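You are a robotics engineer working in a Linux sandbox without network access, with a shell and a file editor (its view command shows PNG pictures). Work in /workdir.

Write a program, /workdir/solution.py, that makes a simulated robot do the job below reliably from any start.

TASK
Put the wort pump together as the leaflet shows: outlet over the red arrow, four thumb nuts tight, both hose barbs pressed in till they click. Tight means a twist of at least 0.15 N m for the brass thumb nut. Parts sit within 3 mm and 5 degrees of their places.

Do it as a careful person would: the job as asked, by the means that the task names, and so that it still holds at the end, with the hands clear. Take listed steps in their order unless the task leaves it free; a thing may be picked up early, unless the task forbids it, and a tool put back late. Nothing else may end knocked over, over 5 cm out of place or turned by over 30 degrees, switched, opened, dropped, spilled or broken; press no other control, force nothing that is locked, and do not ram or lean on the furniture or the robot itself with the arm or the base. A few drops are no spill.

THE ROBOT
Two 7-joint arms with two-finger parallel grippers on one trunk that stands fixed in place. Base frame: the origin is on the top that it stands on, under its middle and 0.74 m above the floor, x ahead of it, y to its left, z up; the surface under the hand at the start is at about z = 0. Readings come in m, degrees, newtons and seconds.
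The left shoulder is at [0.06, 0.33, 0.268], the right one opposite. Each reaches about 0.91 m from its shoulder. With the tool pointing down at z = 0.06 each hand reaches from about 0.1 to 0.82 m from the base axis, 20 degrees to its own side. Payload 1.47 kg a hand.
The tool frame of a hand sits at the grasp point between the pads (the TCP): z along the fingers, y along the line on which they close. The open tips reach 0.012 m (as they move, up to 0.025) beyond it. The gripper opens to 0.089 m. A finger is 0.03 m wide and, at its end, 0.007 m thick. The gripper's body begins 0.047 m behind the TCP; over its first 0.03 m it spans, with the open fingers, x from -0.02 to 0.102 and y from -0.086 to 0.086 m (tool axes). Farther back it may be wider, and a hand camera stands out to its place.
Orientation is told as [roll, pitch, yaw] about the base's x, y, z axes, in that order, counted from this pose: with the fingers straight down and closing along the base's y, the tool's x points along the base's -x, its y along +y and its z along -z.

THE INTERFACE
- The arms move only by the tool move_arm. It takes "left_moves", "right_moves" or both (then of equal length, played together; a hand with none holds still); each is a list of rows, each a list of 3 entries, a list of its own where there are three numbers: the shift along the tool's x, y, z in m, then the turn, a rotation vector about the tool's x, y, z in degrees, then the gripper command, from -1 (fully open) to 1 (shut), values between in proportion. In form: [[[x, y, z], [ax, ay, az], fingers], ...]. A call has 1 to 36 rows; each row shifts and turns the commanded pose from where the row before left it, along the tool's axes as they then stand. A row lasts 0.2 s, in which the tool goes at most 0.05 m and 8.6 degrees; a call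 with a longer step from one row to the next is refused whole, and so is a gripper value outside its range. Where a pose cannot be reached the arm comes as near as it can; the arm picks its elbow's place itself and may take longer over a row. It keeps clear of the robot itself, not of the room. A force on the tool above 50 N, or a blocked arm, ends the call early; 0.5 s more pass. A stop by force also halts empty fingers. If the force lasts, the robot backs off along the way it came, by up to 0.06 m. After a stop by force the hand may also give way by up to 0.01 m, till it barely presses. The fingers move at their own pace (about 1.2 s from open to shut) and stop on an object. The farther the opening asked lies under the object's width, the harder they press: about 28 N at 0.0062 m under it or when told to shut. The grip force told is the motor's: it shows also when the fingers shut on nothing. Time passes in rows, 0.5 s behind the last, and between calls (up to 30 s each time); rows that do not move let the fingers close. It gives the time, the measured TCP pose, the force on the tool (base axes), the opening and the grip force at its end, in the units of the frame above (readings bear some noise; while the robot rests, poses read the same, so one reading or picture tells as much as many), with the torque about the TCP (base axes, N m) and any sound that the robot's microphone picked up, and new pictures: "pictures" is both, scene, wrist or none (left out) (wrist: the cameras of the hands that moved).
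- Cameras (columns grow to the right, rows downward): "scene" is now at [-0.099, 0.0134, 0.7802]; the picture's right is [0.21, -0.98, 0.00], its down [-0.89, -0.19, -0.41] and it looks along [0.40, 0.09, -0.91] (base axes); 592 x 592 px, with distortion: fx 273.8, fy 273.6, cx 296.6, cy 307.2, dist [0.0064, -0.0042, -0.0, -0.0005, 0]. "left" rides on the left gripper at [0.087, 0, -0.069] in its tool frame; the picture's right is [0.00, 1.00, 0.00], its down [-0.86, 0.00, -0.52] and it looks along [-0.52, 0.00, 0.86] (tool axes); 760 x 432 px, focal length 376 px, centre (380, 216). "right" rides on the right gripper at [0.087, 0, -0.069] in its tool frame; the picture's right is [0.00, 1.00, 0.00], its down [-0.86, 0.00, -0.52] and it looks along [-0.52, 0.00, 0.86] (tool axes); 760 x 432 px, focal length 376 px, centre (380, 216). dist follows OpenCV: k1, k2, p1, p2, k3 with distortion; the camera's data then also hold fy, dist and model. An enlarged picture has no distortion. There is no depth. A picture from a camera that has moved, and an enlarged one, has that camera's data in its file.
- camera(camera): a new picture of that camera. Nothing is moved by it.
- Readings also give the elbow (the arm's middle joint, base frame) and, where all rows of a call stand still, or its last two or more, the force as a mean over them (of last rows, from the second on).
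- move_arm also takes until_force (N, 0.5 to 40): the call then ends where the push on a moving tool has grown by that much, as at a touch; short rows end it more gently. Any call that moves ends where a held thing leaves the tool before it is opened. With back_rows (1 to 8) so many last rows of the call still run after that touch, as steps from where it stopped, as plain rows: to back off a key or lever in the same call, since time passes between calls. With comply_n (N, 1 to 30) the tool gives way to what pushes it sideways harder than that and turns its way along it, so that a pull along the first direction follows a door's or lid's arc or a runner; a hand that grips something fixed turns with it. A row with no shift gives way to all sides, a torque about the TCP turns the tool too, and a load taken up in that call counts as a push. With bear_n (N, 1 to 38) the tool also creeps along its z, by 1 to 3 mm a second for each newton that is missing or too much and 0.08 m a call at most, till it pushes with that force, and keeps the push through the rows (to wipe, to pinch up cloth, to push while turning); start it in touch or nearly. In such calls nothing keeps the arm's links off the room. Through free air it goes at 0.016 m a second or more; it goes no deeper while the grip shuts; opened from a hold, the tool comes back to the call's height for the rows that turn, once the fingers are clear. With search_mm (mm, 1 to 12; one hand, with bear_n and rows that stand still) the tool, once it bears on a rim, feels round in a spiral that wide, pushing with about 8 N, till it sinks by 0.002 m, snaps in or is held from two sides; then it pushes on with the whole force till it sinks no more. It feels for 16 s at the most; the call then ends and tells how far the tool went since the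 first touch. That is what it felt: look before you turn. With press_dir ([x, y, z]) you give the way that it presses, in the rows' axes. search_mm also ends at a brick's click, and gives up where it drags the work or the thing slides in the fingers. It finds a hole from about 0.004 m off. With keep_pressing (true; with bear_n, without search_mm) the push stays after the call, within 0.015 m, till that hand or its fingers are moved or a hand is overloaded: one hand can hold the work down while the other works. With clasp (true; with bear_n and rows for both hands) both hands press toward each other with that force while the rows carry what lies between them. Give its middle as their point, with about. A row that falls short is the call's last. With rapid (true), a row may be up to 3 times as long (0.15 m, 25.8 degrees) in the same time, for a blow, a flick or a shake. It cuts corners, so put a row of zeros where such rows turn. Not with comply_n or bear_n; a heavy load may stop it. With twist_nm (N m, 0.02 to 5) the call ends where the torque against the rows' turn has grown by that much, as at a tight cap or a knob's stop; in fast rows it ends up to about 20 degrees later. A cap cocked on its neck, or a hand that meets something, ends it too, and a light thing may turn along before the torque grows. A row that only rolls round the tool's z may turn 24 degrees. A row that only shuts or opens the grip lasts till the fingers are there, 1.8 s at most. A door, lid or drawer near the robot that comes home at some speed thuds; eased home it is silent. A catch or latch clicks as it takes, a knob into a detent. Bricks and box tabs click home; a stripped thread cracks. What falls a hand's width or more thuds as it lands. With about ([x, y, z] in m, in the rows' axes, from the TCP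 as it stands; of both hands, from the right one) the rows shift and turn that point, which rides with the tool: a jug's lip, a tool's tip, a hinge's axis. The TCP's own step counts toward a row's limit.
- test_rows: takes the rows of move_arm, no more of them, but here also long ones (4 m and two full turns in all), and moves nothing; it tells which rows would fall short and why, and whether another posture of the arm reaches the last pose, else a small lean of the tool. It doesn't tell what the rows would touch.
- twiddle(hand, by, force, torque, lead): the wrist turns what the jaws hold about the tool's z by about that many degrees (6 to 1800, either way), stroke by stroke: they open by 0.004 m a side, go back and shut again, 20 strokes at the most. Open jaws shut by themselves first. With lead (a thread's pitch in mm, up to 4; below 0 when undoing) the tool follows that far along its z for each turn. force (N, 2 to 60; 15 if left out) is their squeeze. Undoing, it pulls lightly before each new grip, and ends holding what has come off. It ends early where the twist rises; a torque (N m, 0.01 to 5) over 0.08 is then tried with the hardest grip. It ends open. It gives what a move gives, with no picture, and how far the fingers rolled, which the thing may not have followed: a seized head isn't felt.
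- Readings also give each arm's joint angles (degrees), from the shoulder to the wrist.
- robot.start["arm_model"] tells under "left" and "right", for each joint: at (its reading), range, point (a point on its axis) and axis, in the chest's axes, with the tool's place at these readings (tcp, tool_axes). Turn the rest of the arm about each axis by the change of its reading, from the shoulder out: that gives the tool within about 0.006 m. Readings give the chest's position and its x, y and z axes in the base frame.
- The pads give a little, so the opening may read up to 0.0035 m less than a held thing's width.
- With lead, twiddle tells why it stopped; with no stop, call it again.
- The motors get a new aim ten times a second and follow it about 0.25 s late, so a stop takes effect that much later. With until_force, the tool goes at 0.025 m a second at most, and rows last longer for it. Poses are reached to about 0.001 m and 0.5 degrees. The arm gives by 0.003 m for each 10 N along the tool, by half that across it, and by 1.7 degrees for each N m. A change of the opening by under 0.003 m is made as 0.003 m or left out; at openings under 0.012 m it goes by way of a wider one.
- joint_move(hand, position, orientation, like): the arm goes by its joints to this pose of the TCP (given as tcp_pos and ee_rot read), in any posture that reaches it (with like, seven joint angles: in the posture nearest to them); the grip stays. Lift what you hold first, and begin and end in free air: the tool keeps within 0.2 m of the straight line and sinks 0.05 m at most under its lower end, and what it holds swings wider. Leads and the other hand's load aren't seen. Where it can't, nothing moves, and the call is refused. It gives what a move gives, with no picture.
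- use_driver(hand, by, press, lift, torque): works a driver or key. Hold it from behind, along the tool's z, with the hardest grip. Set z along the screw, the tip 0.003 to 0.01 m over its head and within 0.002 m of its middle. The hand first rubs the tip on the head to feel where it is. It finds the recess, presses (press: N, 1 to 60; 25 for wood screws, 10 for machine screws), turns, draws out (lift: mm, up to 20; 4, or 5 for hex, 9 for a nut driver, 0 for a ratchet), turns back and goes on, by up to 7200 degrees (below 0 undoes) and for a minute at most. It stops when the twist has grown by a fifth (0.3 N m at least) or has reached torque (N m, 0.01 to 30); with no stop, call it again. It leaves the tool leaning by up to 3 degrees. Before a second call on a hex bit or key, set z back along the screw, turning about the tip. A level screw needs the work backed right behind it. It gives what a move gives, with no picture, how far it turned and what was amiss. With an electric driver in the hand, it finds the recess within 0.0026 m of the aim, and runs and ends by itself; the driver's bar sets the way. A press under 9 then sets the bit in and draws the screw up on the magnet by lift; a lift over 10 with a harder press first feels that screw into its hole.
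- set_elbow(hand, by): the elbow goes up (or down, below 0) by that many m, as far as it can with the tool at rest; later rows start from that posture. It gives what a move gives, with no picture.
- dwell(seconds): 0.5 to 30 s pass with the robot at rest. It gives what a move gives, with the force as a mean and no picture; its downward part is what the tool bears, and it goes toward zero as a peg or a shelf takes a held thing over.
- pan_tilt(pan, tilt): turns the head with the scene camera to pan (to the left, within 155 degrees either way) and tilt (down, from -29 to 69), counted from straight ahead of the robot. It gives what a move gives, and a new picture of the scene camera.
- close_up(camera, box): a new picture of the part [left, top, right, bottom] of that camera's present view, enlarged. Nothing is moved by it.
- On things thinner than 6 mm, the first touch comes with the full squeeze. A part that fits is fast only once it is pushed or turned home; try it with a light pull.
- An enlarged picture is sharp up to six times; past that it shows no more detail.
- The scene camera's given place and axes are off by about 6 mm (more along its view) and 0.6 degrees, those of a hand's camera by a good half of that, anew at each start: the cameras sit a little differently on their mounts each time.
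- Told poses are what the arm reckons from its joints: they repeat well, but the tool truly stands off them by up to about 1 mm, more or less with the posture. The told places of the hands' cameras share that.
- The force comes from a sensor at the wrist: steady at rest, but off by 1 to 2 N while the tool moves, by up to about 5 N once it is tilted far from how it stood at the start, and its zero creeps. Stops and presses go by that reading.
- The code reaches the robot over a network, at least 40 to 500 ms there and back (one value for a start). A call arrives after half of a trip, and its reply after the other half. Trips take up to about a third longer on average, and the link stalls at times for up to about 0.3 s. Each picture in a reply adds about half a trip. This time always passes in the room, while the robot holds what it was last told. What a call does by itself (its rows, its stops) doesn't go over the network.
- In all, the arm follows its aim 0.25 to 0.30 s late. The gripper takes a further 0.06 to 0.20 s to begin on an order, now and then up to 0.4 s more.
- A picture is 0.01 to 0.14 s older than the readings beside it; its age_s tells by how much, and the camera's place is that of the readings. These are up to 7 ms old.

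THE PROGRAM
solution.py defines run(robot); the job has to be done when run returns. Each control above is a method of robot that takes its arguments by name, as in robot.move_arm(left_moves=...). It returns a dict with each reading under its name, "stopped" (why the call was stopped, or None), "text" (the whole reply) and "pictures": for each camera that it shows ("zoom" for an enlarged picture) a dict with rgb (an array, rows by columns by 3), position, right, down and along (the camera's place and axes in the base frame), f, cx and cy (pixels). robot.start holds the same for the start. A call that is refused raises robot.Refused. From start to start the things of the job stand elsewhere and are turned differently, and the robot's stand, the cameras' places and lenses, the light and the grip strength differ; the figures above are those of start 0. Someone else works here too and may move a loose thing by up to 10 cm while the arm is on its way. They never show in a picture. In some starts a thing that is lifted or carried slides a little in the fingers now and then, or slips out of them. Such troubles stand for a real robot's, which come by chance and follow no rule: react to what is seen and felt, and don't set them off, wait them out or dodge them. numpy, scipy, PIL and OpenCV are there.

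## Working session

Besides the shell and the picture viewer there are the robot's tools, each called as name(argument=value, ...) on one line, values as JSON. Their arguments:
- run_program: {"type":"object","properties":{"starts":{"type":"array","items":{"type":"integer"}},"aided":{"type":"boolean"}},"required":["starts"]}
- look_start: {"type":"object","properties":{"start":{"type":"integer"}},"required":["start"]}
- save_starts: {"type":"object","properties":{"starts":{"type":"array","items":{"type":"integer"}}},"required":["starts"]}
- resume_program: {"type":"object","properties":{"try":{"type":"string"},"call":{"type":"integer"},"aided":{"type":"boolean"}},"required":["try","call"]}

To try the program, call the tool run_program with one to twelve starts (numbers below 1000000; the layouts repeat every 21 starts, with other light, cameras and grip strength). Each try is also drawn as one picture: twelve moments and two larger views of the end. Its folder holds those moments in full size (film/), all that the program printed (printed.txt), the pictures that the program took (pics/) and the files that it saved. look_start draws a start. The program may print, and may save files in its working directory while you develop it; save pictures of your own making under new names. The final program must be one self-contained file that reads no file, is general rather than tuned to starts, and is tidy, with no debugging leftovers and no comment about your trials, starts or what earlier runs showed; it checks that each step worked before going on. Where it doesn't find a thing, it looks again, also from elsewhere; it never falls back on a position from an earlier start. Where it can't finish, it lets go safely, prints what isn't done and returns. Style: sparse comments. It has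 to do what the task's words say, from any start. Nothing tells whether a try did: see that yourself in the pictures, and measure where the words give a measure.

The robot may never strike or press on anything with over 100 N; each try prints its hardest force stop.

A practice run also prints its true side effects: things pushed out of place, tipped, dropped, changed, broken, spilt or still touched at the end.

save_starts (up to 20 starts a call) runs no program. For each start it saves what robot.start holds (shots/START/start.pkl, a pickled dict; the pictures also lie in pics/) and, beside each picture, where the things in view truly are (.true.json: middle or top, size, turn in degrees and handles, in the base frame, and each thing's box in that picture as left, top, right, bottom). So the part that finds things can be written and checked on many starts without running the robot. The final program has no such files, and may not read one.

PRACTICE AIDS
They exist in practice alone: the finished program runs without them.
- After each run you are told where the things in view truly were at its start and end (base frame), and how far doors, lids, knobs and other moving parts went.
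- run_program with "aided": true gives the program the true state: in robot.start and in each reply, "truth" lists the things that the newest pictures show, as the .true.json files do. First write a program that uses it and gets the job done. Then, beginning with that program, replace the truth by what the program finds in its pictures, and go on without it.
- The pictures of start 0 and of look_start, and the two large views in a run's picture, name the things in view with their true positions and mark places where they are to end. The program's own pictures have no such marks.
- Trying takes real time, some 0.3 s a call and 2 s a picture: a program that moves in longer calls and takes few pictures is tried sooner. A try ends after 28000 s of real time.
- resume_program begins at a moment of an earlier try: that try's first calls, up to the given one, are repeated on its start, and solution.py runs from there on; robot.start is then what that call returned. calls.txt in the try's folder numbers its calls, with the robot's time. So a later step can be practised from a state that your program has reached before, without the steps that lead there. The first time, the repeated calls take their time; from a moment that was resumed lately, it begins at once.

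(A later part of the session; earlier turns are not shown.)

```bash
cd /workdir; cat src/40_vision.py src/45_detect.py
```

```text
# ---------------------------------------------------------------- pictures

BENCH_GREEN = np.array([-0.21, -0.22], np.float32)


class View:
    """A picture with its camera, and the things that are known to stand in its way."""

    def __init__(self, picture, mount=np.eye(4), blockers=()):
        self.blockers = list(blockers)
        self.rgb = np.ascontiguousarray(picture["rgb"][..., :3])
        u, _, vt = np.linalg.svd(np.stack([picture[k] for k in ("right", "down", "along")], 1))
        self.T = frame(u @ vt, picture["position"]) @ mount
        self.eye = self.T[:3, 3]
        self.f = float(picture["f"])
        self.centre = np.array([picture["cx"], picture["cy"]], float) - 0.5
        self.size = np.array(self.rgb.shape[1::-1])
        self.smooth = cv2.GaussianBlur(np.log(self.rgb.astype(np.float32) + 25), (0, 0), 0.9)
        self.grain = float(np.median(np.linalg.norm(np.diff(self.smooth[::4], axis=1), axis=2)))
        self.fields = {}

    def behind(self, solids):
        """The same view with more things in the way."""
        view = copy.copy(self)
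        view.blockers = self.blockers + list(solids)
        return view

    def project(self, points):
        q = (np.asarray(points) - self.eye) @ self.T[:3, :3]
        return self.centre + self.f * q[..., :2] / np.maximum(q[..., 2:], 1e-3)

    def hit(self, pixels, z):
        """Where the rays through these pixels meet the level plane at height z."""
        q = (np.asarray(pixels, float) - self.centre) / self.f
        rays = np.concatenate([q, np.ones_like(q[..., :1])], -1) @ self.T[:3, :3].T
        return self.eye + rays * (z - self.eye[2]) / np.minimum(rays[..., 2:], -1e-3)

    def contains(self, pixels, border=3):
        return ((pixels >= border) & (pixels < self.size - 1 - border)).all(-1)

    def scale(self, point):
        """Pixels per metre at this point."""
        return self.f / max((point - self.eye) @ self.T[:3, 2], 0.02)

    def shows(self, points, border=3):
        return self.contains(self.project(points), border) & ~hidden(self.blockers, self.eye, points)

    def outline(self, shape, T):
        """A shape's edge points that show, their pixels and normals, and what share of its edges they are."""
        points, tangents = shape.edges(apply(inverse(T), self.eye))
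        shown = self.shows(apply(T, points))
        points, tangents = points[shown], tangents[shown]
        pixels = self.project(apply(T, points))
        along = unit(self.project(apply(T, points + 1e-4 * tangents)) - pixels)
        return points, pixels, along[:, ::-1] * (1, -1), float(shown.mean())

    def nearest_edges(self, pixels, normals, radius):
        """The likeliest edge along each normal, with a weight from 0 to 1."""
        t = np.arange(-radius - 1, radius + 1.01, 0.5)
        grid = (pixels[:, None] + t[:, None] * normals[:, None]).astype(np.float32)
        strip = cv2.remap(self.smooth, grid[..., 0], grid[..., 1], cv2.INTER_CUBIC, borderMode=cv2.BORDER_REPLICATE)
        slope = np.linalg.norm(strip[:, 2:] - strip[:, :-2], axis=2)
        before, middle, after, t = slope[:, :-2], slope[:, 1:-1], slope[:, 2:], t[2:-2]
        peaks = (middle >= before) & (middle >= after)
        best = np.arange(len(pixels)), np.argmax(peaks * np.sqrt(middle) * np.exp(-(t / radius) ** 2), 1)
        a, b, c = before[best], middle[best], after[best]
        offset = t[best[1]] + 0.25 * np.clip((a - c) / (a - 2 * b + c - 1e-9), -2, 2)
        weight = np.clip((b - 1.5 * self.grain - 0.008) / 0.05, 0, 1) * peaks[best] * self.contains(pixels)
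        return pixels + offset[:, None] * normals, weight

    def field(self, step):
        """Edge strength times the doubled edge angle, as complex numbers, at one pixel for each step."""
        if step not in self.fields:
            small = cv2.resize(self.smooth, None, fx=1 / step, fy=1 / step, interpolation=cv2.INTER_AREA)
            gradient = cv2.Sobel(small, -1, 1, 0, scale=1 / 8) + 1j * cv2.Sobel(small, -1, 0, 1, scale=1 / 8)
            doubled = (gradient ** 2).sum(2)
            doubled /= np.abs(doubled) + (0.035 + 1.5 * self.grain) ** 2
            self.fields[step] = doubled.astype(np.complex64)
        return self.fields[step]


def align(view, shape, T, reach, plane=UP):
    """Slide the shape by up to reach within a plane to where its edges match best: (match, frame)."""
    middle = apply(T, (0, 0, shape.height / 2))
    scale = view.scale(middle)
    step = int(np.clip(round(scale * max(shape.radius / 40, 0.0005)), 1, 8))
    _, pixels, normals, shown = view.outline(shape, T)
    if len(pixels) < 15 or shown < 0.25:
        return 0.0, T
    r = int(reach * scale / step) + 1
    field = np.pad(view.field(step), r + 1)
    cells = np.round((pixels + 0.5) / step - 0.5).astype(int) + 1
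    total = np.zeros((2 * r + 1, 2 * r + 1), np.complex64)
    for (u, v), n in zip(cells, ((normals @ (1, -1j)) ** 2).astype(np.complex64)):
        total += n * field[v:v + 2 * r + 1, u:u + 2 * r + 1]
    v, u = np.unravel_index(np.argmax(total.real), total.shape)
    ray = view.T[:3, :3] @ [*(view.project(middle) + step * np.array([u - r, v - r]) - view.centre) / view.f, 1]
    moved = view.eye + ray * ((middle - view.eye) @ plane) / (ray @ plane)
    return float(total.real[v, u] / len(cells) * np.sqrt(shown)), shifted(T, moved - middle)


def adjust(shape, views, place, spread, radii, start=0):
    """Parameters x, of the given spread, for which the frames place(x) lay the shape on the views' edges.

    Also gives the share of the shape's edges that were found."""
    spread = np.asarray(spread, float)
    free = np.flatnonzero(spread)
    x, share = np.zeros(len(spread)) + start, 0.0
    for radius in radii:
        matches = []
        for view, T in zip(views, place(x)):
            points, pixels, normals, _ = view.outline(shape, T)
            if len(points) < 12:
                return x, 0.0
            matches.append((points, normals, *view.nearest_edges(pixels, normals, radius)))
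        weight = np.concatenate([m[3] for m in matches])

        def misses(y):
            return np.concatenate([((view.project(apply(T, points)) - hits) * normals).sum(1)
                                   for view, T, (points, normals, hits, _) in zip(views, place(y), matches)])

        miss = misses(x)
        J = np.stack([(misses(x + 0.01 * spread * (np.arange(len(x)) == i)) - miss) * 100 for i in free], 1)
        step = np.zeros(len(free))
        for softness in (2, 1.4, 1, 1):
            w = weight / (1 + ((miss + J @ step) / (softness * max(0.6, radius / 4))) ** 2) / 4
            step = np.linalg.solve(J.T @ (w[:, None] * J) + np.eye(len(free)),
                                   -J.T @ (w * miss) - x[free] / spread[free])
        x[free] += step * spread[free]
        share = float(np.mean(weight * (np.abs(miss + J @ step) < 1.1)))
    return x, share


def nudged(T, x, axes=np.eye(3), pivot=(0, 0, 0)):
    """The frame shifted by x[:3] and turned by x[3:] degrees about its pivot, both along the given axes."""
    R = Rotation.from_rotvec(np.radians(axes @ x[3:6])).as_matrix()
    about = apply(T, pivot)
    return frame(R @ T[:3, :3], about + R @ (T[:3, 3] - about) + axes @ x[:3])


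def fit(view, shape, T, spread, axes=np.eye(3), reach=0.0015):
    """Refine a frame on one view: (share of edges found, frame)."""
    pivot = (0, 0, shape.height / 2)
    first = max(3.0, reach * view.scale(T[:3, 3]))
    radii = [first, first] + [max(2.5, first / k) for k in (1.6, 2.5, 4)] + [2]
    x, share = adjust(shape, [view], lambda y: [nudged(T, y, axes, pivot)], spread, radii)
    return share, nudged(T, x, axes, pivot)


def chroma(rgb):
    """Red and blue against green, as logarithms, with the camera's colour cast taken out by the bench's green."""
    logs = np.log(cv2.GaussianBlur(rgb.astype(np.float32), (0, 0), 1.0) + 6)
    colour = logs[..., ::2] - logs[..., 1:2]
    sample, bench = colour[::4, ::4].reshape(-1, 2), BENCH_GREEN
    for window in (0.15, 0.1, 0.07):
        near = sample[np.linalg.norm(sample - bench, axis=1) < window]
        if len(near) > 200:
            bench = np.median(near, 0)
    return colour - bench + BENCH_GREEN


def greenness(rgb):
    colour = chroma(rgb)
    return (colour.sum(2) < 0.6 * BENCH_GREEN.sum()) & (colour.max(2) < -0.06)


def from_above(views, cell=0.005, extent=1.2):
    """Table points on a grid, and for each whether a view shows green there (1), something else (0) or nothing."""
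    ticks = np.arange(-extent, extent, cell)
    grid = np.stack([*np.meshgrid(ticks, ticks, indexing="ij"), np.zeros((len(ticks),) * 2)], -1)
    green = np.full(grid.shape[:2], np.nan)
    for view in views:
        pixels = view.project(grid)
        inside = view.contains(pixels)
        u, v = np.round(pixels[inside]).astype(int).T
        green[inside] = np.fmax(green[inside], greenness(view.rgb)[v, u])
    return grid, green


def find_bench(view):
    """The bench's frame: origin in the middle of its edge at the wall, x toward the wall."""
    grid, green = from_above([view])
    mask = cv2.morphologyEx((green == 1).astype(np.uint8), cv2.MORPH_OPEN, np.ones((4, 4), np.uint8))
    _, labels, stats, centres = cv2.connectedComponentsWithStats(mask)
    main = 1 + np.argmax(stats[1:, 4])
    keep = [i for i in range(1, len(stats))
            if stats[i, 4] > 40 and np.linalg.norm(centres[i] - centres[main]) < 150]
    points = grid[np.isin(labels, keep)][::3]
    best = None
    for yaw in np.arange(-90, 90, 0.5):
        local = points @ yawed(yaw)
        low, high = np.percentile(local[:, :2], (0.1, 99.9), axis=0)
        cost = np.maximum(high - low - BENCH, 0).sum() * 3 + (high - low).sum()
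        if best is None or cost < best[0]:
            best = cost, frame(yawed(yaw), yawed(yaw) @ (high[0], (low[1] + high[1]) / 2, 0))
    return best[1]


def find_leaflet(view, bench):
    """The leaflet's frame: origin in the middle of its foot, z up along its face, x into it."""
    green = cv2.GaussianBlur(greenness(view.rgb).astype(np.float32), (0, 0), 0.8)
    half, lean = LEAFLET_WIDTH / 2, turn((0, 1, 0), LEAFLET_LEAN)
    along, up = np.linspace(-half, half, 40), np.linspace(0.01, 0.14, 10)
    rim = np.vstack([np.c_[0 * along, along, 0 * along], np.c_[0 * up, 0 * up + half, up],
                     np.c_[0 * up, 0 * up - half, up]])
    outward = np.repeat([(0, 0, -1), (0, 1, 0), (0, -1, 0)], (40, 10, 10), 0) * 0.007
    offsets = np.stack(np.meshgrid(np.arange(-0.36, -0.1, 0.005), np.arange(-0.4, 0.4, 0.005), [0.0]), -1)
    offsets = apply(bench, offsets.reshape(-1, 3))
    best = None
    for yaw in np.arange(-16, 17, 2):
        R = bench[:3, :3] @ yawed(yaw) @ lean
        score = 0
        for sign in (1, -1):
            pixels = view.project(offsets[:, None] + (rim + sign * outward) @ R.T).astype(np.float32)
            score = score + sign * cv2.remap(green, pixels[..., 0], pixels[..., 1], cv2.INTER_LINEAR).sum(1)
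        if best is None or score.max() > best[0]:
            best = score.max(), frame(R, offsets[np.argmax(score)])
    return best[1]


# ---------------------------------------------------------------- finding parts

ON_SIDE, UPSIDE_DOWN = turn((0, 1, 0), 90), turn((0, 1, 0), 180)
BOARD_TOP = 0.028

# kind: colour, least share of that colour, least edge match, height in the parts board, radius on which it lies
LOOKS = {
    "motor": ("blue", 0.1, 0.28, None, None),
    "board": ("wood", 0.5, 0.3, None, None),
    "housing": ("dark", 0.4, 0.35, None, None),
    "cover": ("white", 0.4, 0.42, None, None),
    "impeller": ("orange", 0.45, 0.35, None, None),
    "seal": ("red", 0.12, 0.45, 0.036, None),
    "red barb": ("red", 0.6, 0.2, None, 0.011),
    "blue barb": ("blue", 0.6, 0.2, None, 0.011),
    "nut": ("yellow", 0.25, 0.5, None, 0.0112),
    "washer": ("green", 0.35, 0.55, 0.036, None),
    "sleeve": ("white", 0.3, 0.5, None, 0.007),
    "shaft": ("white", 0.12, 0.25, 0.004, 0.004),
}


def colour_masks(view):
    """For each colour, masks of the pixels that have it, the strictest first."""
    red, blue = np.moveaxis(chroma(view.rgb), 2, 0)
    green = greenness(view.rgb)
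    light = view.smooth[..., 1] - np.median(view.smooth[..., 1][green] if green.any() else view.smooth[..., 1])
    plain = (np.abs(red) < 0.13) & (np.abs(blue) < 0.22) & ~green
    yellow = (red > -0.14) & (red + blue < -0.42) & (blue < -0.45)
    glare = (view.rgb[..., :2].min(2) > 215) & (blue < red - 0.02)
    depth = cv2.GaussianBlur(red + blue, (0, 0), 1.2)
    window = 2 * int(np.clip(0.008 * view.scale(view.hit(view.size / 2, 0)), 3, 60)) + 1
    usual = cv2.medianBlur(np.clip(128 + 128 * depth[::4, ::4], 0, 255).astype(np.uint8), window) / 128 - 1
    return {
        "blue": [(blue - red > 0.4) & (blue > 0.12)],
        "red": [(red > 0.45) & (red + blue > 0.25)],
        "orange": [(red > r) & (blue < b) & (red + blue < 0.15) for r, b in ((0.25, -0.42), (0.12, -0.22))],
        "yellow": [yellow, yellow | glare | (red > -0.05) & (red + blue < -0.25)],
        "wood": [(red > 0.06) & (red < 0.4) & (blue < -0.12) & (blue > -0.6)],
        "green": [green & (depth < cv2.resize(usual, tuple(view.size)) - 0.08)],
        "white": [plain & (light > -0.45), plain & (light > 0.1)],
        "dark": [~green & (np.abs(red) < 0.25) & (np.abs(blue) < 0.25) & (light < -0.3)],
    }


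def silhouette(view, solids):
    mask = np.zeros(view.rgb.shape[:2], np.uint8)
    for solid in solids:
        cv2.fillConvexPoly(mask, cv2.convexHull(np.round(view.project(solid.corners())).astype(np.int32)), 1)
    return mask > 0


def resting_poses(kind, on_board, fallen):
    """How a part may rest: (axes, height of its origin, range of yaws that look different)."""
    shape, (stowed, side) = SHAPES[kind], LOOKS[kind][3:]
    floor = BOARD_TOP if on_board else 0.0
    upright = (np.eye(3), floor, min(shape.symmetry, 180 if kind in ("motor", "board") else 360))
    lying = [(ON_SIDE, floor + side, 180 if kind in ("sleeve", "shaft") else 360)] if side else []
    if stowed:
        poses = [(np.eye(3), stowed, 0)] if on_board else []
        return poses + (lying or [upright]) if fallen else poses
    if on_board and not fallen:
        return []
    if "barb" in kind:
        return lying + [upright] * fallen
    if fallen and kind in ("nut", "impeller", "cover"):
        lying.append((UPSIDE_DOWN, floor + shape.height, shape.symmetry))
    return [upright] + lying * fallen


def yaw_spread(shape, T):
    """The spread of a fit in which a part stays on what it rests on."""
    turns = shape.symmetry or abs(T[2, 2]) < 0.9
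    return 0.003, 0.003, 0, 0, 0, 4.0 if turns else 0


def match_at(view, kind, mask, pixel, poses):
    """The part, in one of the poses, that best matches the edges and the mask near this pixel; or None."""
    shape, trials, best = SHAPES[kind], [], None
    least_share, least_match = LOOKS[kind][1:3]
    for R, z, yaws in poses:
        middle = R @ (0, 0, shape.height / 2)
        at = view.hit(pixel, z + (0.01 if kind == "motor" else middle[2])) * (1, 1, 0) + UP * (z + middle[2])
        for yaw in np.arange(0, max(yaws, 1), 6 if shape.radius > 0.03 else 12):
            T = frame(yawed(yaw) @ R, at - yawed(yaw) @ middle)
            trials.append(align(view, shape, T, 0.9 * max(shape.radius, shape.height / 2)))
    for match, T in sorted(trials, key=lambda trial: -trial[0])[:5]:
        if match < 0.5 * least_match:
            break
        part = Part(kind, fit(view, shape, T, yaw_spread(shape, T), reach=0.05 * shape.radius + 0.001)[1])
        match, shown = align(view, shape, part.T, 0)[0], view.outline(shape, part.T)[3]
        inside = silhouette(view, part.solids())
        around = grown(inside, 0.25 * shape.radius * view.scale(part.middle) + 2) & ~grown(inside, 1)
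        if match < least_match or not inside.any() or not around.any():
            continue
        share, spill = mask[inside].mean(), mask[around].mean()
        part.score = match * min(1.0, (share - spill) / (1.5 * least_share))
        if share > max(least_share * shown, 1.7 * spill) and (best is None or part.score > best.score):
            best = part
    return best


def on_bench(bench, point):
    x, y, _ = apply(inverse(bench), point)
    return -BENCH[0] - 0.01 < x < 0.01 and abs(y) < BENCH[1] / 2 + 0.01


def grown(mask, pixels):
    return cv2.dilate(mask.astype(np.uint8), np.ones((2 * int(pixels) + 1,) * 2, np.uint8)) > 0


def blobs_of(view, mask, radius):
    """The middles of the patches in a mask that could be a part of this radius."""
    mask = cv2.morphologyEx(mask.astype(np.uint8), cv2.MORPH_CLOSE, np.ones((3, 3), np.uint8))
    _, _, stats, centres = cv2.connectedComponentsWithStats(mask)
    return [centres[i] for i in 1 + np.argsort(-stats[1:, 4])[:60]
            if 0.15 < stats[i, 4] / (view.scale(view.hit(centres[i], 0.02)) * radius) ** 2 < 16]


def detect(view, kinds, bench, known=(), fallen=False):
    """The parts of these kinds that show in a view, the best matches first."""
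    masks, candidates, found = colour_masks(view), [], []
    board = next((p for p in known if p.kind == "board"), None)
    taken = silhouette(view, [s for p in known if p is not board for s in p.solids()])
    free = ~grown(taken, 0.003 * view.scale(view.hit(view.size / 2, 0)))
    view = view.behind(s for p in known for s in p.solids())
    for kind, mask in [(k, m & free) for k in kinds for m in masks[LOOKS[k][0]]]:
        for pixel in blobs_of(view, mask, SHAPES[kind].radius):
            spot = view.hit(pixel, 0.035)
            done = any(p.kind == kind and inside[tuple(pixel[::-1].astype(int))] for p, inside in candidates)
            if done or not on_bench(bench, spot) or not view.shows(spot[None])[0]:
                continue
            on_board = board is not None and board.solids()[0].distance(spot * (1, 1, 0)) < 0.001
            part = match_at(view, kind, mask, pixel, resting_poses(kind, on_board, fallen))
            if part:
                candidates.append((part, silhouette(view, part.solids())))
    for part, inside in sorted(candidates, key=lambda candidate: -candidate[0].score):
        if not any((inside & other).sum() > 0.5 * min(inside.sum(), other.sum()) for _, other in found):
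            found.append((part, inside))
    return [part for part, _ in found]
```

```bash
cd /workdir; cat src/50_rig.py src/60_world.py
```

```text
# ---------------------------------------------------------------- the robot

SWIVELS = (0, -35, 35)


class Setback(Exception):
    """A step did not work; it may be tried again."""


class Hand:
    def __init__(self, name, start):
        self.name = name
        self.arm = Arm(start["arm_model"][name], np.array(start["chest position"]))
        self.focal = start["pictures"][name]["f"]
        self.picture_size = np.array(start["pictures"][name]["rgb"].shape[1::-1])
        self.aim = None
        self.opening = FULL_OPEN
        self.mount = np.eye(4)
        self.calibrated = False
        self.load = None
        self.hold = None


class Rig:
    """Motion and cameras, with the obstacles that are known so far."""

    def __init__(self, robot):
        self.robot, self.state = robot, robot.start
        self.hands = [Hand(name, robot.start) for name in HANDS]
        for hand in self.hands:
            hand.aim = self.pose(hand)
        self.room, self.parts = [], []

    def call(self, control, **arguments):
        reply = getattr(self.robot, control)(**arguments)
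        if "left_tcp_pos" in reply:
            self.state = reply
        return reply

    def read(self, hand, what):
        return np.array(self.state[f"{hand.name}_{what}"], float)

    def pose(self, hand):
        R = Rotation.from_euler("xyz", self.read(hand, "ee_rot"), degrees=True).as_matrix()
        return frame(R @ FINGERS_DOWN, self.read(hand, "tcp_pos"))

    def joints(self, hand):
        return self.read(hand, "joint angles")

    def width(self, hand):
        return float(self.read(hand, "width"))

    def other(self, hand):
        return self.hands[hand is self.hands[0]]

    def solids(self, exact=None):
        """All obstacles, with a margin around the loose parts except the one named exact."""
        near = [s for part in self.parts for s in part.solids(0.002 * (part.seat is None and part is not exact))]
        return self.room + CAMERA_MAST + near

    def balls(self, hand):
        """The hand as it is now, with what it holds."""
        balls = hand_balls(max(self.width(hand), hand.opening))
        if hand.load:
            shape = hand.load.shape
            middle = apply(hand.hold, (0, 0, shape.height / 2))
            balls = np.vstack([balls, [*middle, np.hypot(1.6 * shape.radius, shape.height / 2)]])
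        return balls

    def body(self, hand, q=None):
        return arm_balls(hand.arm, self.joints(hand)[None] if q is None else q, self.balls(hand))

    # ---- moves

    def line(self, hand, goal=None, opening=None, step=0.035, **options):
        """Move the tool straight to the goal frame."""
        goal = hand.aim if goal is None else goal
        hand.opening = hand.opening if opening is None else opening
        grip = float(np.interp(hand.opening, (0, 0.0079, 0.022, 0.0446, 0.067, FULL_OPEN), (1, 0.8, 0.5, 0, -0.5, -1)))
        shift = goal[:3, 3] - hand.aim[:3, 3]
        spin = Rotation.from_matrix(goal[:3, :3] @ hand.aim[:3, :3].T).as_rotvec()
        count = int(np.clip(np.ceil(max(np.linalg.norm(shift) / step, np.degrees(np.linalg.norm(spin)) / 7)), 1, 36))
        rows = []
        for i in range(count):
            R = Rotation.from_rotvec(spin * i / count).as_matrix() @ hand.aim[:3, :3]
            rows.append([(R.T @ shift / count).tolist(), np.degrees(R.T @ spin / count).tolist(), grip])
        if options.pop("test", False):
            return "fall short" not in self.call("test_rows", **{hand.name + "_moves": rows})["text"]
        reply = self.call("move_arm", **{hand.name + "_moves": rows}, **options)
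        now = self.pose(hand)
        lost = np.linalg.norm(now[:3, 3] - goal[:3, 3]) > 0.0025 or angle_between(now, goal) > 1.2
        hand.aim = now if reply["stopped"] or lost or "bear_n" in options else goal
        return reply

    def steer(self, hand, goal, **options):
        """Move so that the measured pose, which trails the commanded one a little, comes to the goal."""
        now = self.pose(hand)
        aim = frame(goal[:3, :3] @ now[:3, :3].T @ hand.aim[:3, :3], hand.aim[:3, 3] + goal[:3, 3] - now[:3, 3])
        return self.line(hand, aim, **options)

    def grip(self, hand, opening):
        return self.line(hand, opening=min(opening, FULL_OPEN))

    def gaps(self, hand):
        """A function that gives the least gap around the whole arm for each posture."""
        balls, solids = self.balls(hand), self.solids() + [CLUTTER]
        other = self.body(self.other(hand))
        return lambda q: np.minimum(*arm_gaps(hand.arm, q, balls, solids, other))

    def swing(self, hand, q, splits=2):
        start = self.joints(hand)
        T = hand.arm.forward(q)[2][0]
        angles = Rotation.from_matrix(T[:3, :3] @ FINGERS_DOWN).as_euler("xyz", degrees=True)
        try:
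            reply = self.call("joint_move", hand=hand.name, position=T[:3, 3].tolist(),
                              orientation=angles.tolist(), like=q.tolist())
        except self.robot.Refused as why:
            if not splits:
                raise Setback(f"the {hand.name} arm refused a move: {why}")
            self.swing(hand, (start + q) / 2, splits - 1)
            return self.swing(hand, q, splits - 1)
        hand.aim = self.pose(hand) if reply["stopped"] else T
        if reply["stopped"]:
            raise Setback(f"the {hand.name} arm stopped: {reply['stopped']}")

    def travel(self, hand, q, then=()):
        """Go to a posture by way of free air, with the other arm out of the way of it and of those after it."""
        self.make_way(hand, [*np.linspace(self.joints(hand), q, 6)[1:], *then])
        self.follow(hand, q)

    def follow(self, hand, q):
        if np.abs(q - self.joints(hand)).max() < 1:
            return
        route = find_route(hand.arm, self.joints(hand), q, self.gaps(hand))
        if route is None:
            raise Setback(f"no free way for the {hand.name} arm")
        for stop in route:
            start = self.joints(hand)
            for posture in np.linspace(start, stop, int(np.abs((stop - start)[:6]).max() // 70) + 2)[1:]:
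                self.swing(hand, posture)

    def rests(self, hand):
        """Folded postures high above the bench, turned to various sides, that keep clear of the room."""
        q = np.array([(hand.arm.sense * turned, -45, 0, 115, 0, 110, 0) for turned in range(-120, 121, 15)], float)
        q[:, 6] = np.clip(self.joints(hand)[6], -120, 120)
        centres, radii = self.body(hand, q)
        return q[gap_to_solids(centres[:, 6:], radii[6:], self.room + CAMERA_MAST) > 0.035]

    def park(self, hand):
        rests = self.rests(hand)
        self.follow(hand, rests[np.argmin(np.abs(rests[:, 0]))])

    def make_way(self, hand, postures):
        """Turn the idle arm away, if it is too near to these postures of the working one."""
        idle = self.other(hand)
        centres, radii = self.body(hand, np.array(postures))
        options = np.vstack([self.joints(idle), self.rests(idle)])
        bodies, other_radii = self.body(idle, options)
        gaps = np.array([gap_between(centres, radii, b[None, 5:], other_radii[5:]).min() for b in bodies])
        if gaps[0] > min(0.09, gaps.max() - 0.005):
            return
        present = gap_between(bodies, other_radii, *self.body(hand))
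        merit = np.minimum(gaps, 0.12) - 1e-4 * np.abs(options[:, 0]) - (present < 0.02)
        self.follow(idle, options[1 + np.argmax(merit[1:])])

    def reach(self, hand, tools, balls, rise=0.0, back=0.0, exact=None):
        """For each tool frame, the merit of the best way to it, and the postures at that way's start and end.

        The way comes along the tool for the length back, and then straight down by rise."""
        tools, arm = np.asarray(tools), hand.arm
        merits, ways = np.full(len(tools), -np.inf), np.zeros((len(tools), 2, 7))
        solids = self.solids(exact) + [TABLE]
        above = frame(p=UP * rise) @ tools
        behind = above @ frame(p=(0, 0, -back))
        free = np.linalg.norm(tools[:, :2, 3] - arm.base[:2], axis=1) < 1.0
        for stage in (tools, above, (above + behind) / 2):
            free &= gap_to_solids(placed_balls(stage, balls), balls[:, 3], solids) > 0
        index, upper = arm.postures(behind[free], SWIVELS) if free.any() else ([], None)
        if not len(index):
            return merits, ways
        index = np.flatnonzero(free)[index]
        lower, reached = arm.solve(tools[index], upper)
        centres, radii = self.body(self.other(hand))
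        column = centres[:, :5], radii[:5] + (0, 0, 0, 0.02, 0.04)
        links, fingers = np.min([arm_gaps(arm, q, balls, solids, column) for q in (upper, lower)], 0)
        slack = np.minimum(np.minimum(upper, lower) - arm.low, arm.high - np.maximum(upper, lower)).min(1)
        merit = (10 * np.minimum(links, 0.04) + 30 * np.minimum(fingers, 0.008) + 0.012 * np.minimum(slack, 20)
                 - 0.002 * np.abs(upper[:, 2]) - 0.0006 * np.abs(upper - self.joints(hand)).max(1))
        for k in np.flatnonzero(reached & (links > 0.006) & (fingers > -0.0003) & (slack > 4) & (lower[:, 3] > 22)):
            if merit[k] > merits[index[k]]:
                merits[index[k]], ways[index[k]] = merit[k], (upper[k], lower[k])
        return merits, ways

    # ---- cameras

    def blockers(self, hand=None):
        """What may stand between the bench and a hand's camera, or the head's."""
        things = self.room + CAMERA_MAST[:-1]
        for each in self.hands:
            centres, radii = self.body(each)
            count = 6 if each is hand else len(radii)
            things.append(Balls(centres[0, :count], radii[:count]))
        if hand:
            things += finger_solids(self.pose(hand), self.width(hand))
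        return things

    def viewpoints(self, hand, target, distance, leans):
        """Ways to aim a hand's camera at a point, with nothing in between: merits, postures, tool frames."""
        tools = np.array([frame(R, target - R @ (CAMERA_AT + distance * CAMERA_LOOK))
                          for lean in leans for R in (tool_axes(yaw, lean) for yaw in range(0, 360, 15))])
        merits, ways = self.reach(hand, tools, self.balls(hand) + (0, 0, 0, 0.012))
        blockers = self.room + CAMERA_MAST[:-1]
        good = [k for k in np.flatnonzero(np.isfinite(merits))
                if not hidden(blockers, apply(tools[k], CAMERA_AT), target[None])[0]]
        return merits[good], ways[good, 0], tools[good]

    def look(self, hand, at=None, span=None):
        """A picture from a hand's camera, enlarged to show about span metres around a point if one is given."""
        if at is None:
            picture = self.call("camera", camera=hand.name)["pictures"][hand.name]
            return View(picture, hand.mount, self.blockers(hand))
        size, across = hand.picture_size, np.array([0, 1.0, 0])
        camera = frame(np.c_[across, np.cross(CAMERA_LOOK, across), CAMERA_LOOK], CAMERA_AT)
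        x, y, z = apply(inverse(self.pose(hand) @ camera @ hand.mount), at)
        z = max(z, 0.03)
        half = size / 2 / np.clip(size[1] * z / hand.focal / span, 1, 6)
        middle = np.clip(size / 2 + hand.focal * np.array([x, y]) / z, half, size - half)
        crop = [int(round(v)) for v in (*(middle - half), *(middle + half))]
        return View(self.call("close_up", camera=hand.name, box=crop)["pictures"]["zoom"], hand.mount,
                    self.blockers(hand))

    def look_from_head(self, whole, at, span):
        half = min(whole.size[0] / 2, span / 2 * whole.scale(at))
        middle = np.clip(whole.project(at), half, whole.size - half)
        crop = [int(round(v)) for v in (*(middle - half), *(middle + half))]
        return View(self.call("close_up", camera="scene", box=crop)["pictures"]["zoom"], blockers=self.blockers())

    def map_room(self, view):
        self.bench = find_bench(view)
        self.leaflet = find_leaflet(view, self.bench)
        depth, half = BENCH[0], BENCH[1] / 2
        wall = box((0, -3, -1), (1, 3, 2), 0.018)
        beside = [box((-depth, s * (half + 0.35) - 0.3, -1), (0, s * (half + 0.35) + 0.3, 0.24)) for s in (1, -1)]
        sheet = box((0, -LEAFLET_WIDTH / 2, -0.01), (0.1, LEAFLET_WIDTH / 2, LEAFLET_SLANT), 0.009)
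        self.room = [s.at(self.bench) for s in [wall] + beside] + [sheet.at(self.leaflet)]


# ---------------------------------------------------------------- what lies where

COUNTS = {"housing": 1, "shaft": 1, "washer": 2, "impeller": 1, "seal": 1, "sleeve": 4, "cover": 1, "nut": 4,
          "red barb": 1, "blue barb": 1}
LABEL = np.array([(x, y, 0.008) for x in np.linspace(0.048, 0.07, 8) for y in np.linspace(-0.02, 0.02, 12)])


def level(T, z=0.0):
    return frame(yawed(heading(T[:3, 0])), (T[0, 3], T[1, 3], z))


class World(Rig):
    """Keeps track of the parts."""

    def __init__(self, robot):
        super().__init__(robot)
        self.motor = self.board = None
        self.arrow_seen = False
        self.mishaps, self.hint = False, None

    @property
    def fitted(self):
        return [part for part in self.parts if part.seat is not None and part is not self.motor]

    def loose(self, kind):
        return sorted((p for p in self.parts if p.kind == kind and p.seat is None), key=lambda p: -p.score)

    def move_motor(self, T):
        for part in [self.motor] + self.fitted:
            part.T = T @ part.seat

    def note(self, view, hand=None):
        """Take in the loose parts that a view shows, and forget those that it shows to be gone."""
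        known = [p for p in [self.motor, self.board] + self.fitted if p]
        kinds = [k for k, n in COUNTS.items() if sum(p.kind == k for p in self.fitted) < n]
        seen = detect(view, kinds, self.bench, known, self.mishaps)
        view = view.behind(s for p in known for s in p.solids(0.003))
        for part in seen:
            part.score *= 1.3 if hand else 1
        for old in [p for p in self.parts if p not in known]:
            twin = min(seen, key=lambda p: np.linalg.norm(p.middle - old.middle), default=None)
            same = twin and twin.kind == old.kind
            near = max(0.018, 0.7 * max(2 * old.shape.radius, old.shape.height)) if same else 0.014
            if twin and np.linalg.norm(twin.middle - old.middle) < near:
                if twin.score > (0.6 if hand else 1) * old.score:
                    old.kind, old.shape, old.T, old.score = twin.kind, twin.shape, twin.T, twin.score
                seen.remove(twin)
            elif (hand and view.contains(view.project(old.middle), 40) and view.outline(old.shape, old.T)[3] > 0.9
                  and align(view, old.shape, old.T, 0.012)[0] < LOOKS[old.kind][2]):
                self.parts.remove(old)
        self.parts += seen
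        for kind, count in COUNTS.items():
            ranked = self.loose(kind)
            wanted = count - sum(p.kind == kind for p in self.fitted)
            self.parts = [p for p in self.parts if p not in ranked[wanted:] or p.score > 0.7 * ranked[0].score]
        self.unseen &= ~view.shows(self.spots, 25)

    def find_large(self, whole, kind):
        pixels = [p for mask in colour_masks(whole)[LOOKS[kind][0]] for p in blobs_of(whole, mask, 0.05)]
        for spot in [s for s in whole.hit(np.reshape(pixels, (-1, 2)), 0.03) if on_bench(self.bench, s)][:3]:
            found = detect(self.look_from_head(whole, spot, 0.42), [kind], self.bench)
            if found:
                return found[0]
        return None

    def survey(self):
        """Fold the arms away and look over the bench with the head's camera."""
        self.map_room(View(self.robot.start["pictures"]["scene"]))
        self.room.append(box((-1, -1, 0), (1, 1, 0.15)))
        for hand in self.hands:
            self.park(hand)
        head = self.robot.start["pictures"]["scene"]["position"]
        pan = heading(apply(self.bench, (-0.45, 0, 0)) - head)
        for swivel in (0, 15, -15):
            whole = View(self.call("pan_tilt", pan=pan + swivel, tilt=60)["pictures"]["scene"])
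            self.map_room(whole)
            self.motor = self.motor or self.find_large(whole, "motor")
            self.board = self.board or self.find_large(whole, "board")
            if self.motor and self.board:
                break
        else:
            raise Setback("the motor or the parts board is not to be seen")
        self.motor.seat = np.eye(4)
        self.parts += [self.motor, self.board]
        grid = np.mgrid[-BENCH[0] + 0.02:-0.02:0.025, -BENCH[1] / 2 + 0.02:BENCH[1] / 2:0.025, 0.012:1]
        spots = apply(self.bench, grid.reshape(3, -1).T)
        room = gap_to_solids(spots[:, None], np.zeros(1), self.solids())
        self.spots = spots[(room > 0.005) & np.all([np.linalg.norm(spots - h.arm.base, axis=1) > 0.07
                                                    for h in self.hands], 0)]
        self.unseen = np.ones(len(self.spots), bool)
        for x in (-0.22, -0.62):
            for y in (0.36, 0, -0.36):
                self.note(self.look_from_head(whole, apply(self.bench, (x, y, 0)), 0.5))

    def calibrate(self, hand):
        """Find how the hand's camera sits on its mount, from views of the motor from several sides."""
        target = apply(self.motor.T, (0, 0, 0.075))
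        merits, postures, tools = self.viewpoints(hand, target, 0.25, (0, 30))
        if len(tools) < 4:
            raise Setback(f"the {hand.name} camera cannot look at the motor")
        chosen = [int(np.argmax(merits))]
        while len(chosen) < 4:
            apart = np.array([[angle_between(T, tools[k]) for k in chosen] for T in tools]).min(1)
            chosen.append(int(np.argmax(apart + 120 * merits)))
        views, guesses, stack = [], [], Stack(self.fitted)
        hand.mount = np.eye(4)
        for k in sorted(chosen, key=lambda k: postures[k, 6]):
            self.travel(hand, postures[k])
            views.append(self.look(hand, target, 0.21))
            guesses.append(self.match_pump(views[-1], 0.03))
        base = level(np.mean(guesses, 0))

        def motor(x):
            return nudged(base, x[6:])

        def place(x):
            return [v.T @ inverse(nudged(np.eye(4), x[:6])) @ inverse(v.T) @ motor(x) for v in views]

        spread = np.array([0.004] * 3 + [0.4] * 3 + [0.01, 0.01, 0.0004, 0.05, 0.05, 2])
        corners = box((-0.05, -0.05, 0.01), (0.05, 0.05, 0.11)).corners()
        start = least_squares(lambda x: np.r_[np.concatenate(
            [(apply(T, corners) - apply(G, corners)).ravel() / 0.001 for T, G in zip(place(x * spread), guesses)]), x],
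            np.zeros(12)).x * spread
        x, share = adjust(stack, views, place, spread, (4, 3, 2.5, 2, 2), start=start)
        if share < 0.35:
            raise Setback(f"the {hand.name} camera's views of the motor do not agree")
        hand.mount, hand.calibrated = nudged(np.eye(4), x[:6]), True
        self.move_motor(motor(x))
        if not self.arrow_seen:
            self.find_arrow(views, place(x))

    def find_arrow(self, views, frames):
        """Turn the motor's frame so that its x points to the red label."""
        red = np.zeros(2)
        for view, T in zip(views, frames):
            mask = colour_masks(view)["red"][0]
            for side in (0, 1):
                pixels = view.project(apply(T, LABEL @ yawed(180 * side)))
                u, v = np.round(pixels[view.contains(pixels)]).astype(int).T
                red[side] += mask[v, u].sum()
        if red.max() > 15 + 4 * red.min():
            self.arrow_seen = True
            self.move_motor(self.motor.T @ frame(yawed(180 * np.argmax(red))))

    def match_pump(self, view, reach):
        """The motor's frame as this view shows it."""
        stack = Stack(self.fitted)
        start = level(self.motor.T)
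        match, T = align(view, stack, start, reach)
        share, T = fit(view, stack, T, (0.003, 0.003, 0.002, 0.25, 0.25, 1.5), reach=0.002)
        if share < 0.3 or match < 0.2:
            raise Setback("the pump is not where it was")
        return T

    def search(self, kind, hint=None):
        """Look with the hands' cameras where no camera has seen yet, and then everywhere."""
        for _ in range(2):
            while self.unseen.any() and not self.loose(kind):
                spots = self.spots[self.unseen]
                crowd = (np.linalg.norm(spots[:, None] - spots, axis=2) < 0.08).sum(1)
                away = np.linalg.norm(spots - (self.motor.T[:3, 3] if hint is None else hint), axis=1)
                target = spots[np.argmax((hint is None) * 0.01 * crowd - away)]
                self.inspect(target, spots)
                self.unseen &= np.linalg.norm(self.spots - target, axis=1) > 0.04
            if self.loose(kind):
                return
            self.unseen[:], self.mishaps = True, True
        raise Setback(f"no {kind} is to be seen")

    def inspect(self, target, spots):
        """Look at a point from where most of the spots near it show."""
        near = spots[np.linalg.norm(spots - target, axis=1) < 0.13]
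        blockers = self.room + CAMERA_MAST[:-1] + [s for p in (self.motor, self.board) for s in p.solids(0.005)]
        for hand in self.hands:
            centres, radii = self.body(hand)
            blockers.append(Balls(centres[0, :5], radii[:5]))
        options = []
        for hand in self.hands:
            for merit, q, tool in zip(*self.viewpoints(hand, target, 0.3, (0, 15, 30, 50))):
                shown = ~hidden(blockers, apply(tool, CAMERA_AT), np.vstack([target, near]))
                if shown[0]:
                    options.append((shown.mean() + 0.3 * merit + 0.1 * hand.calibrated, hand, q))
        if options:
            _, hand, q = max(options, key=lambda option: option[0])
            self.travel(hand, q)
            self.note(self.look(hand), hand)
```

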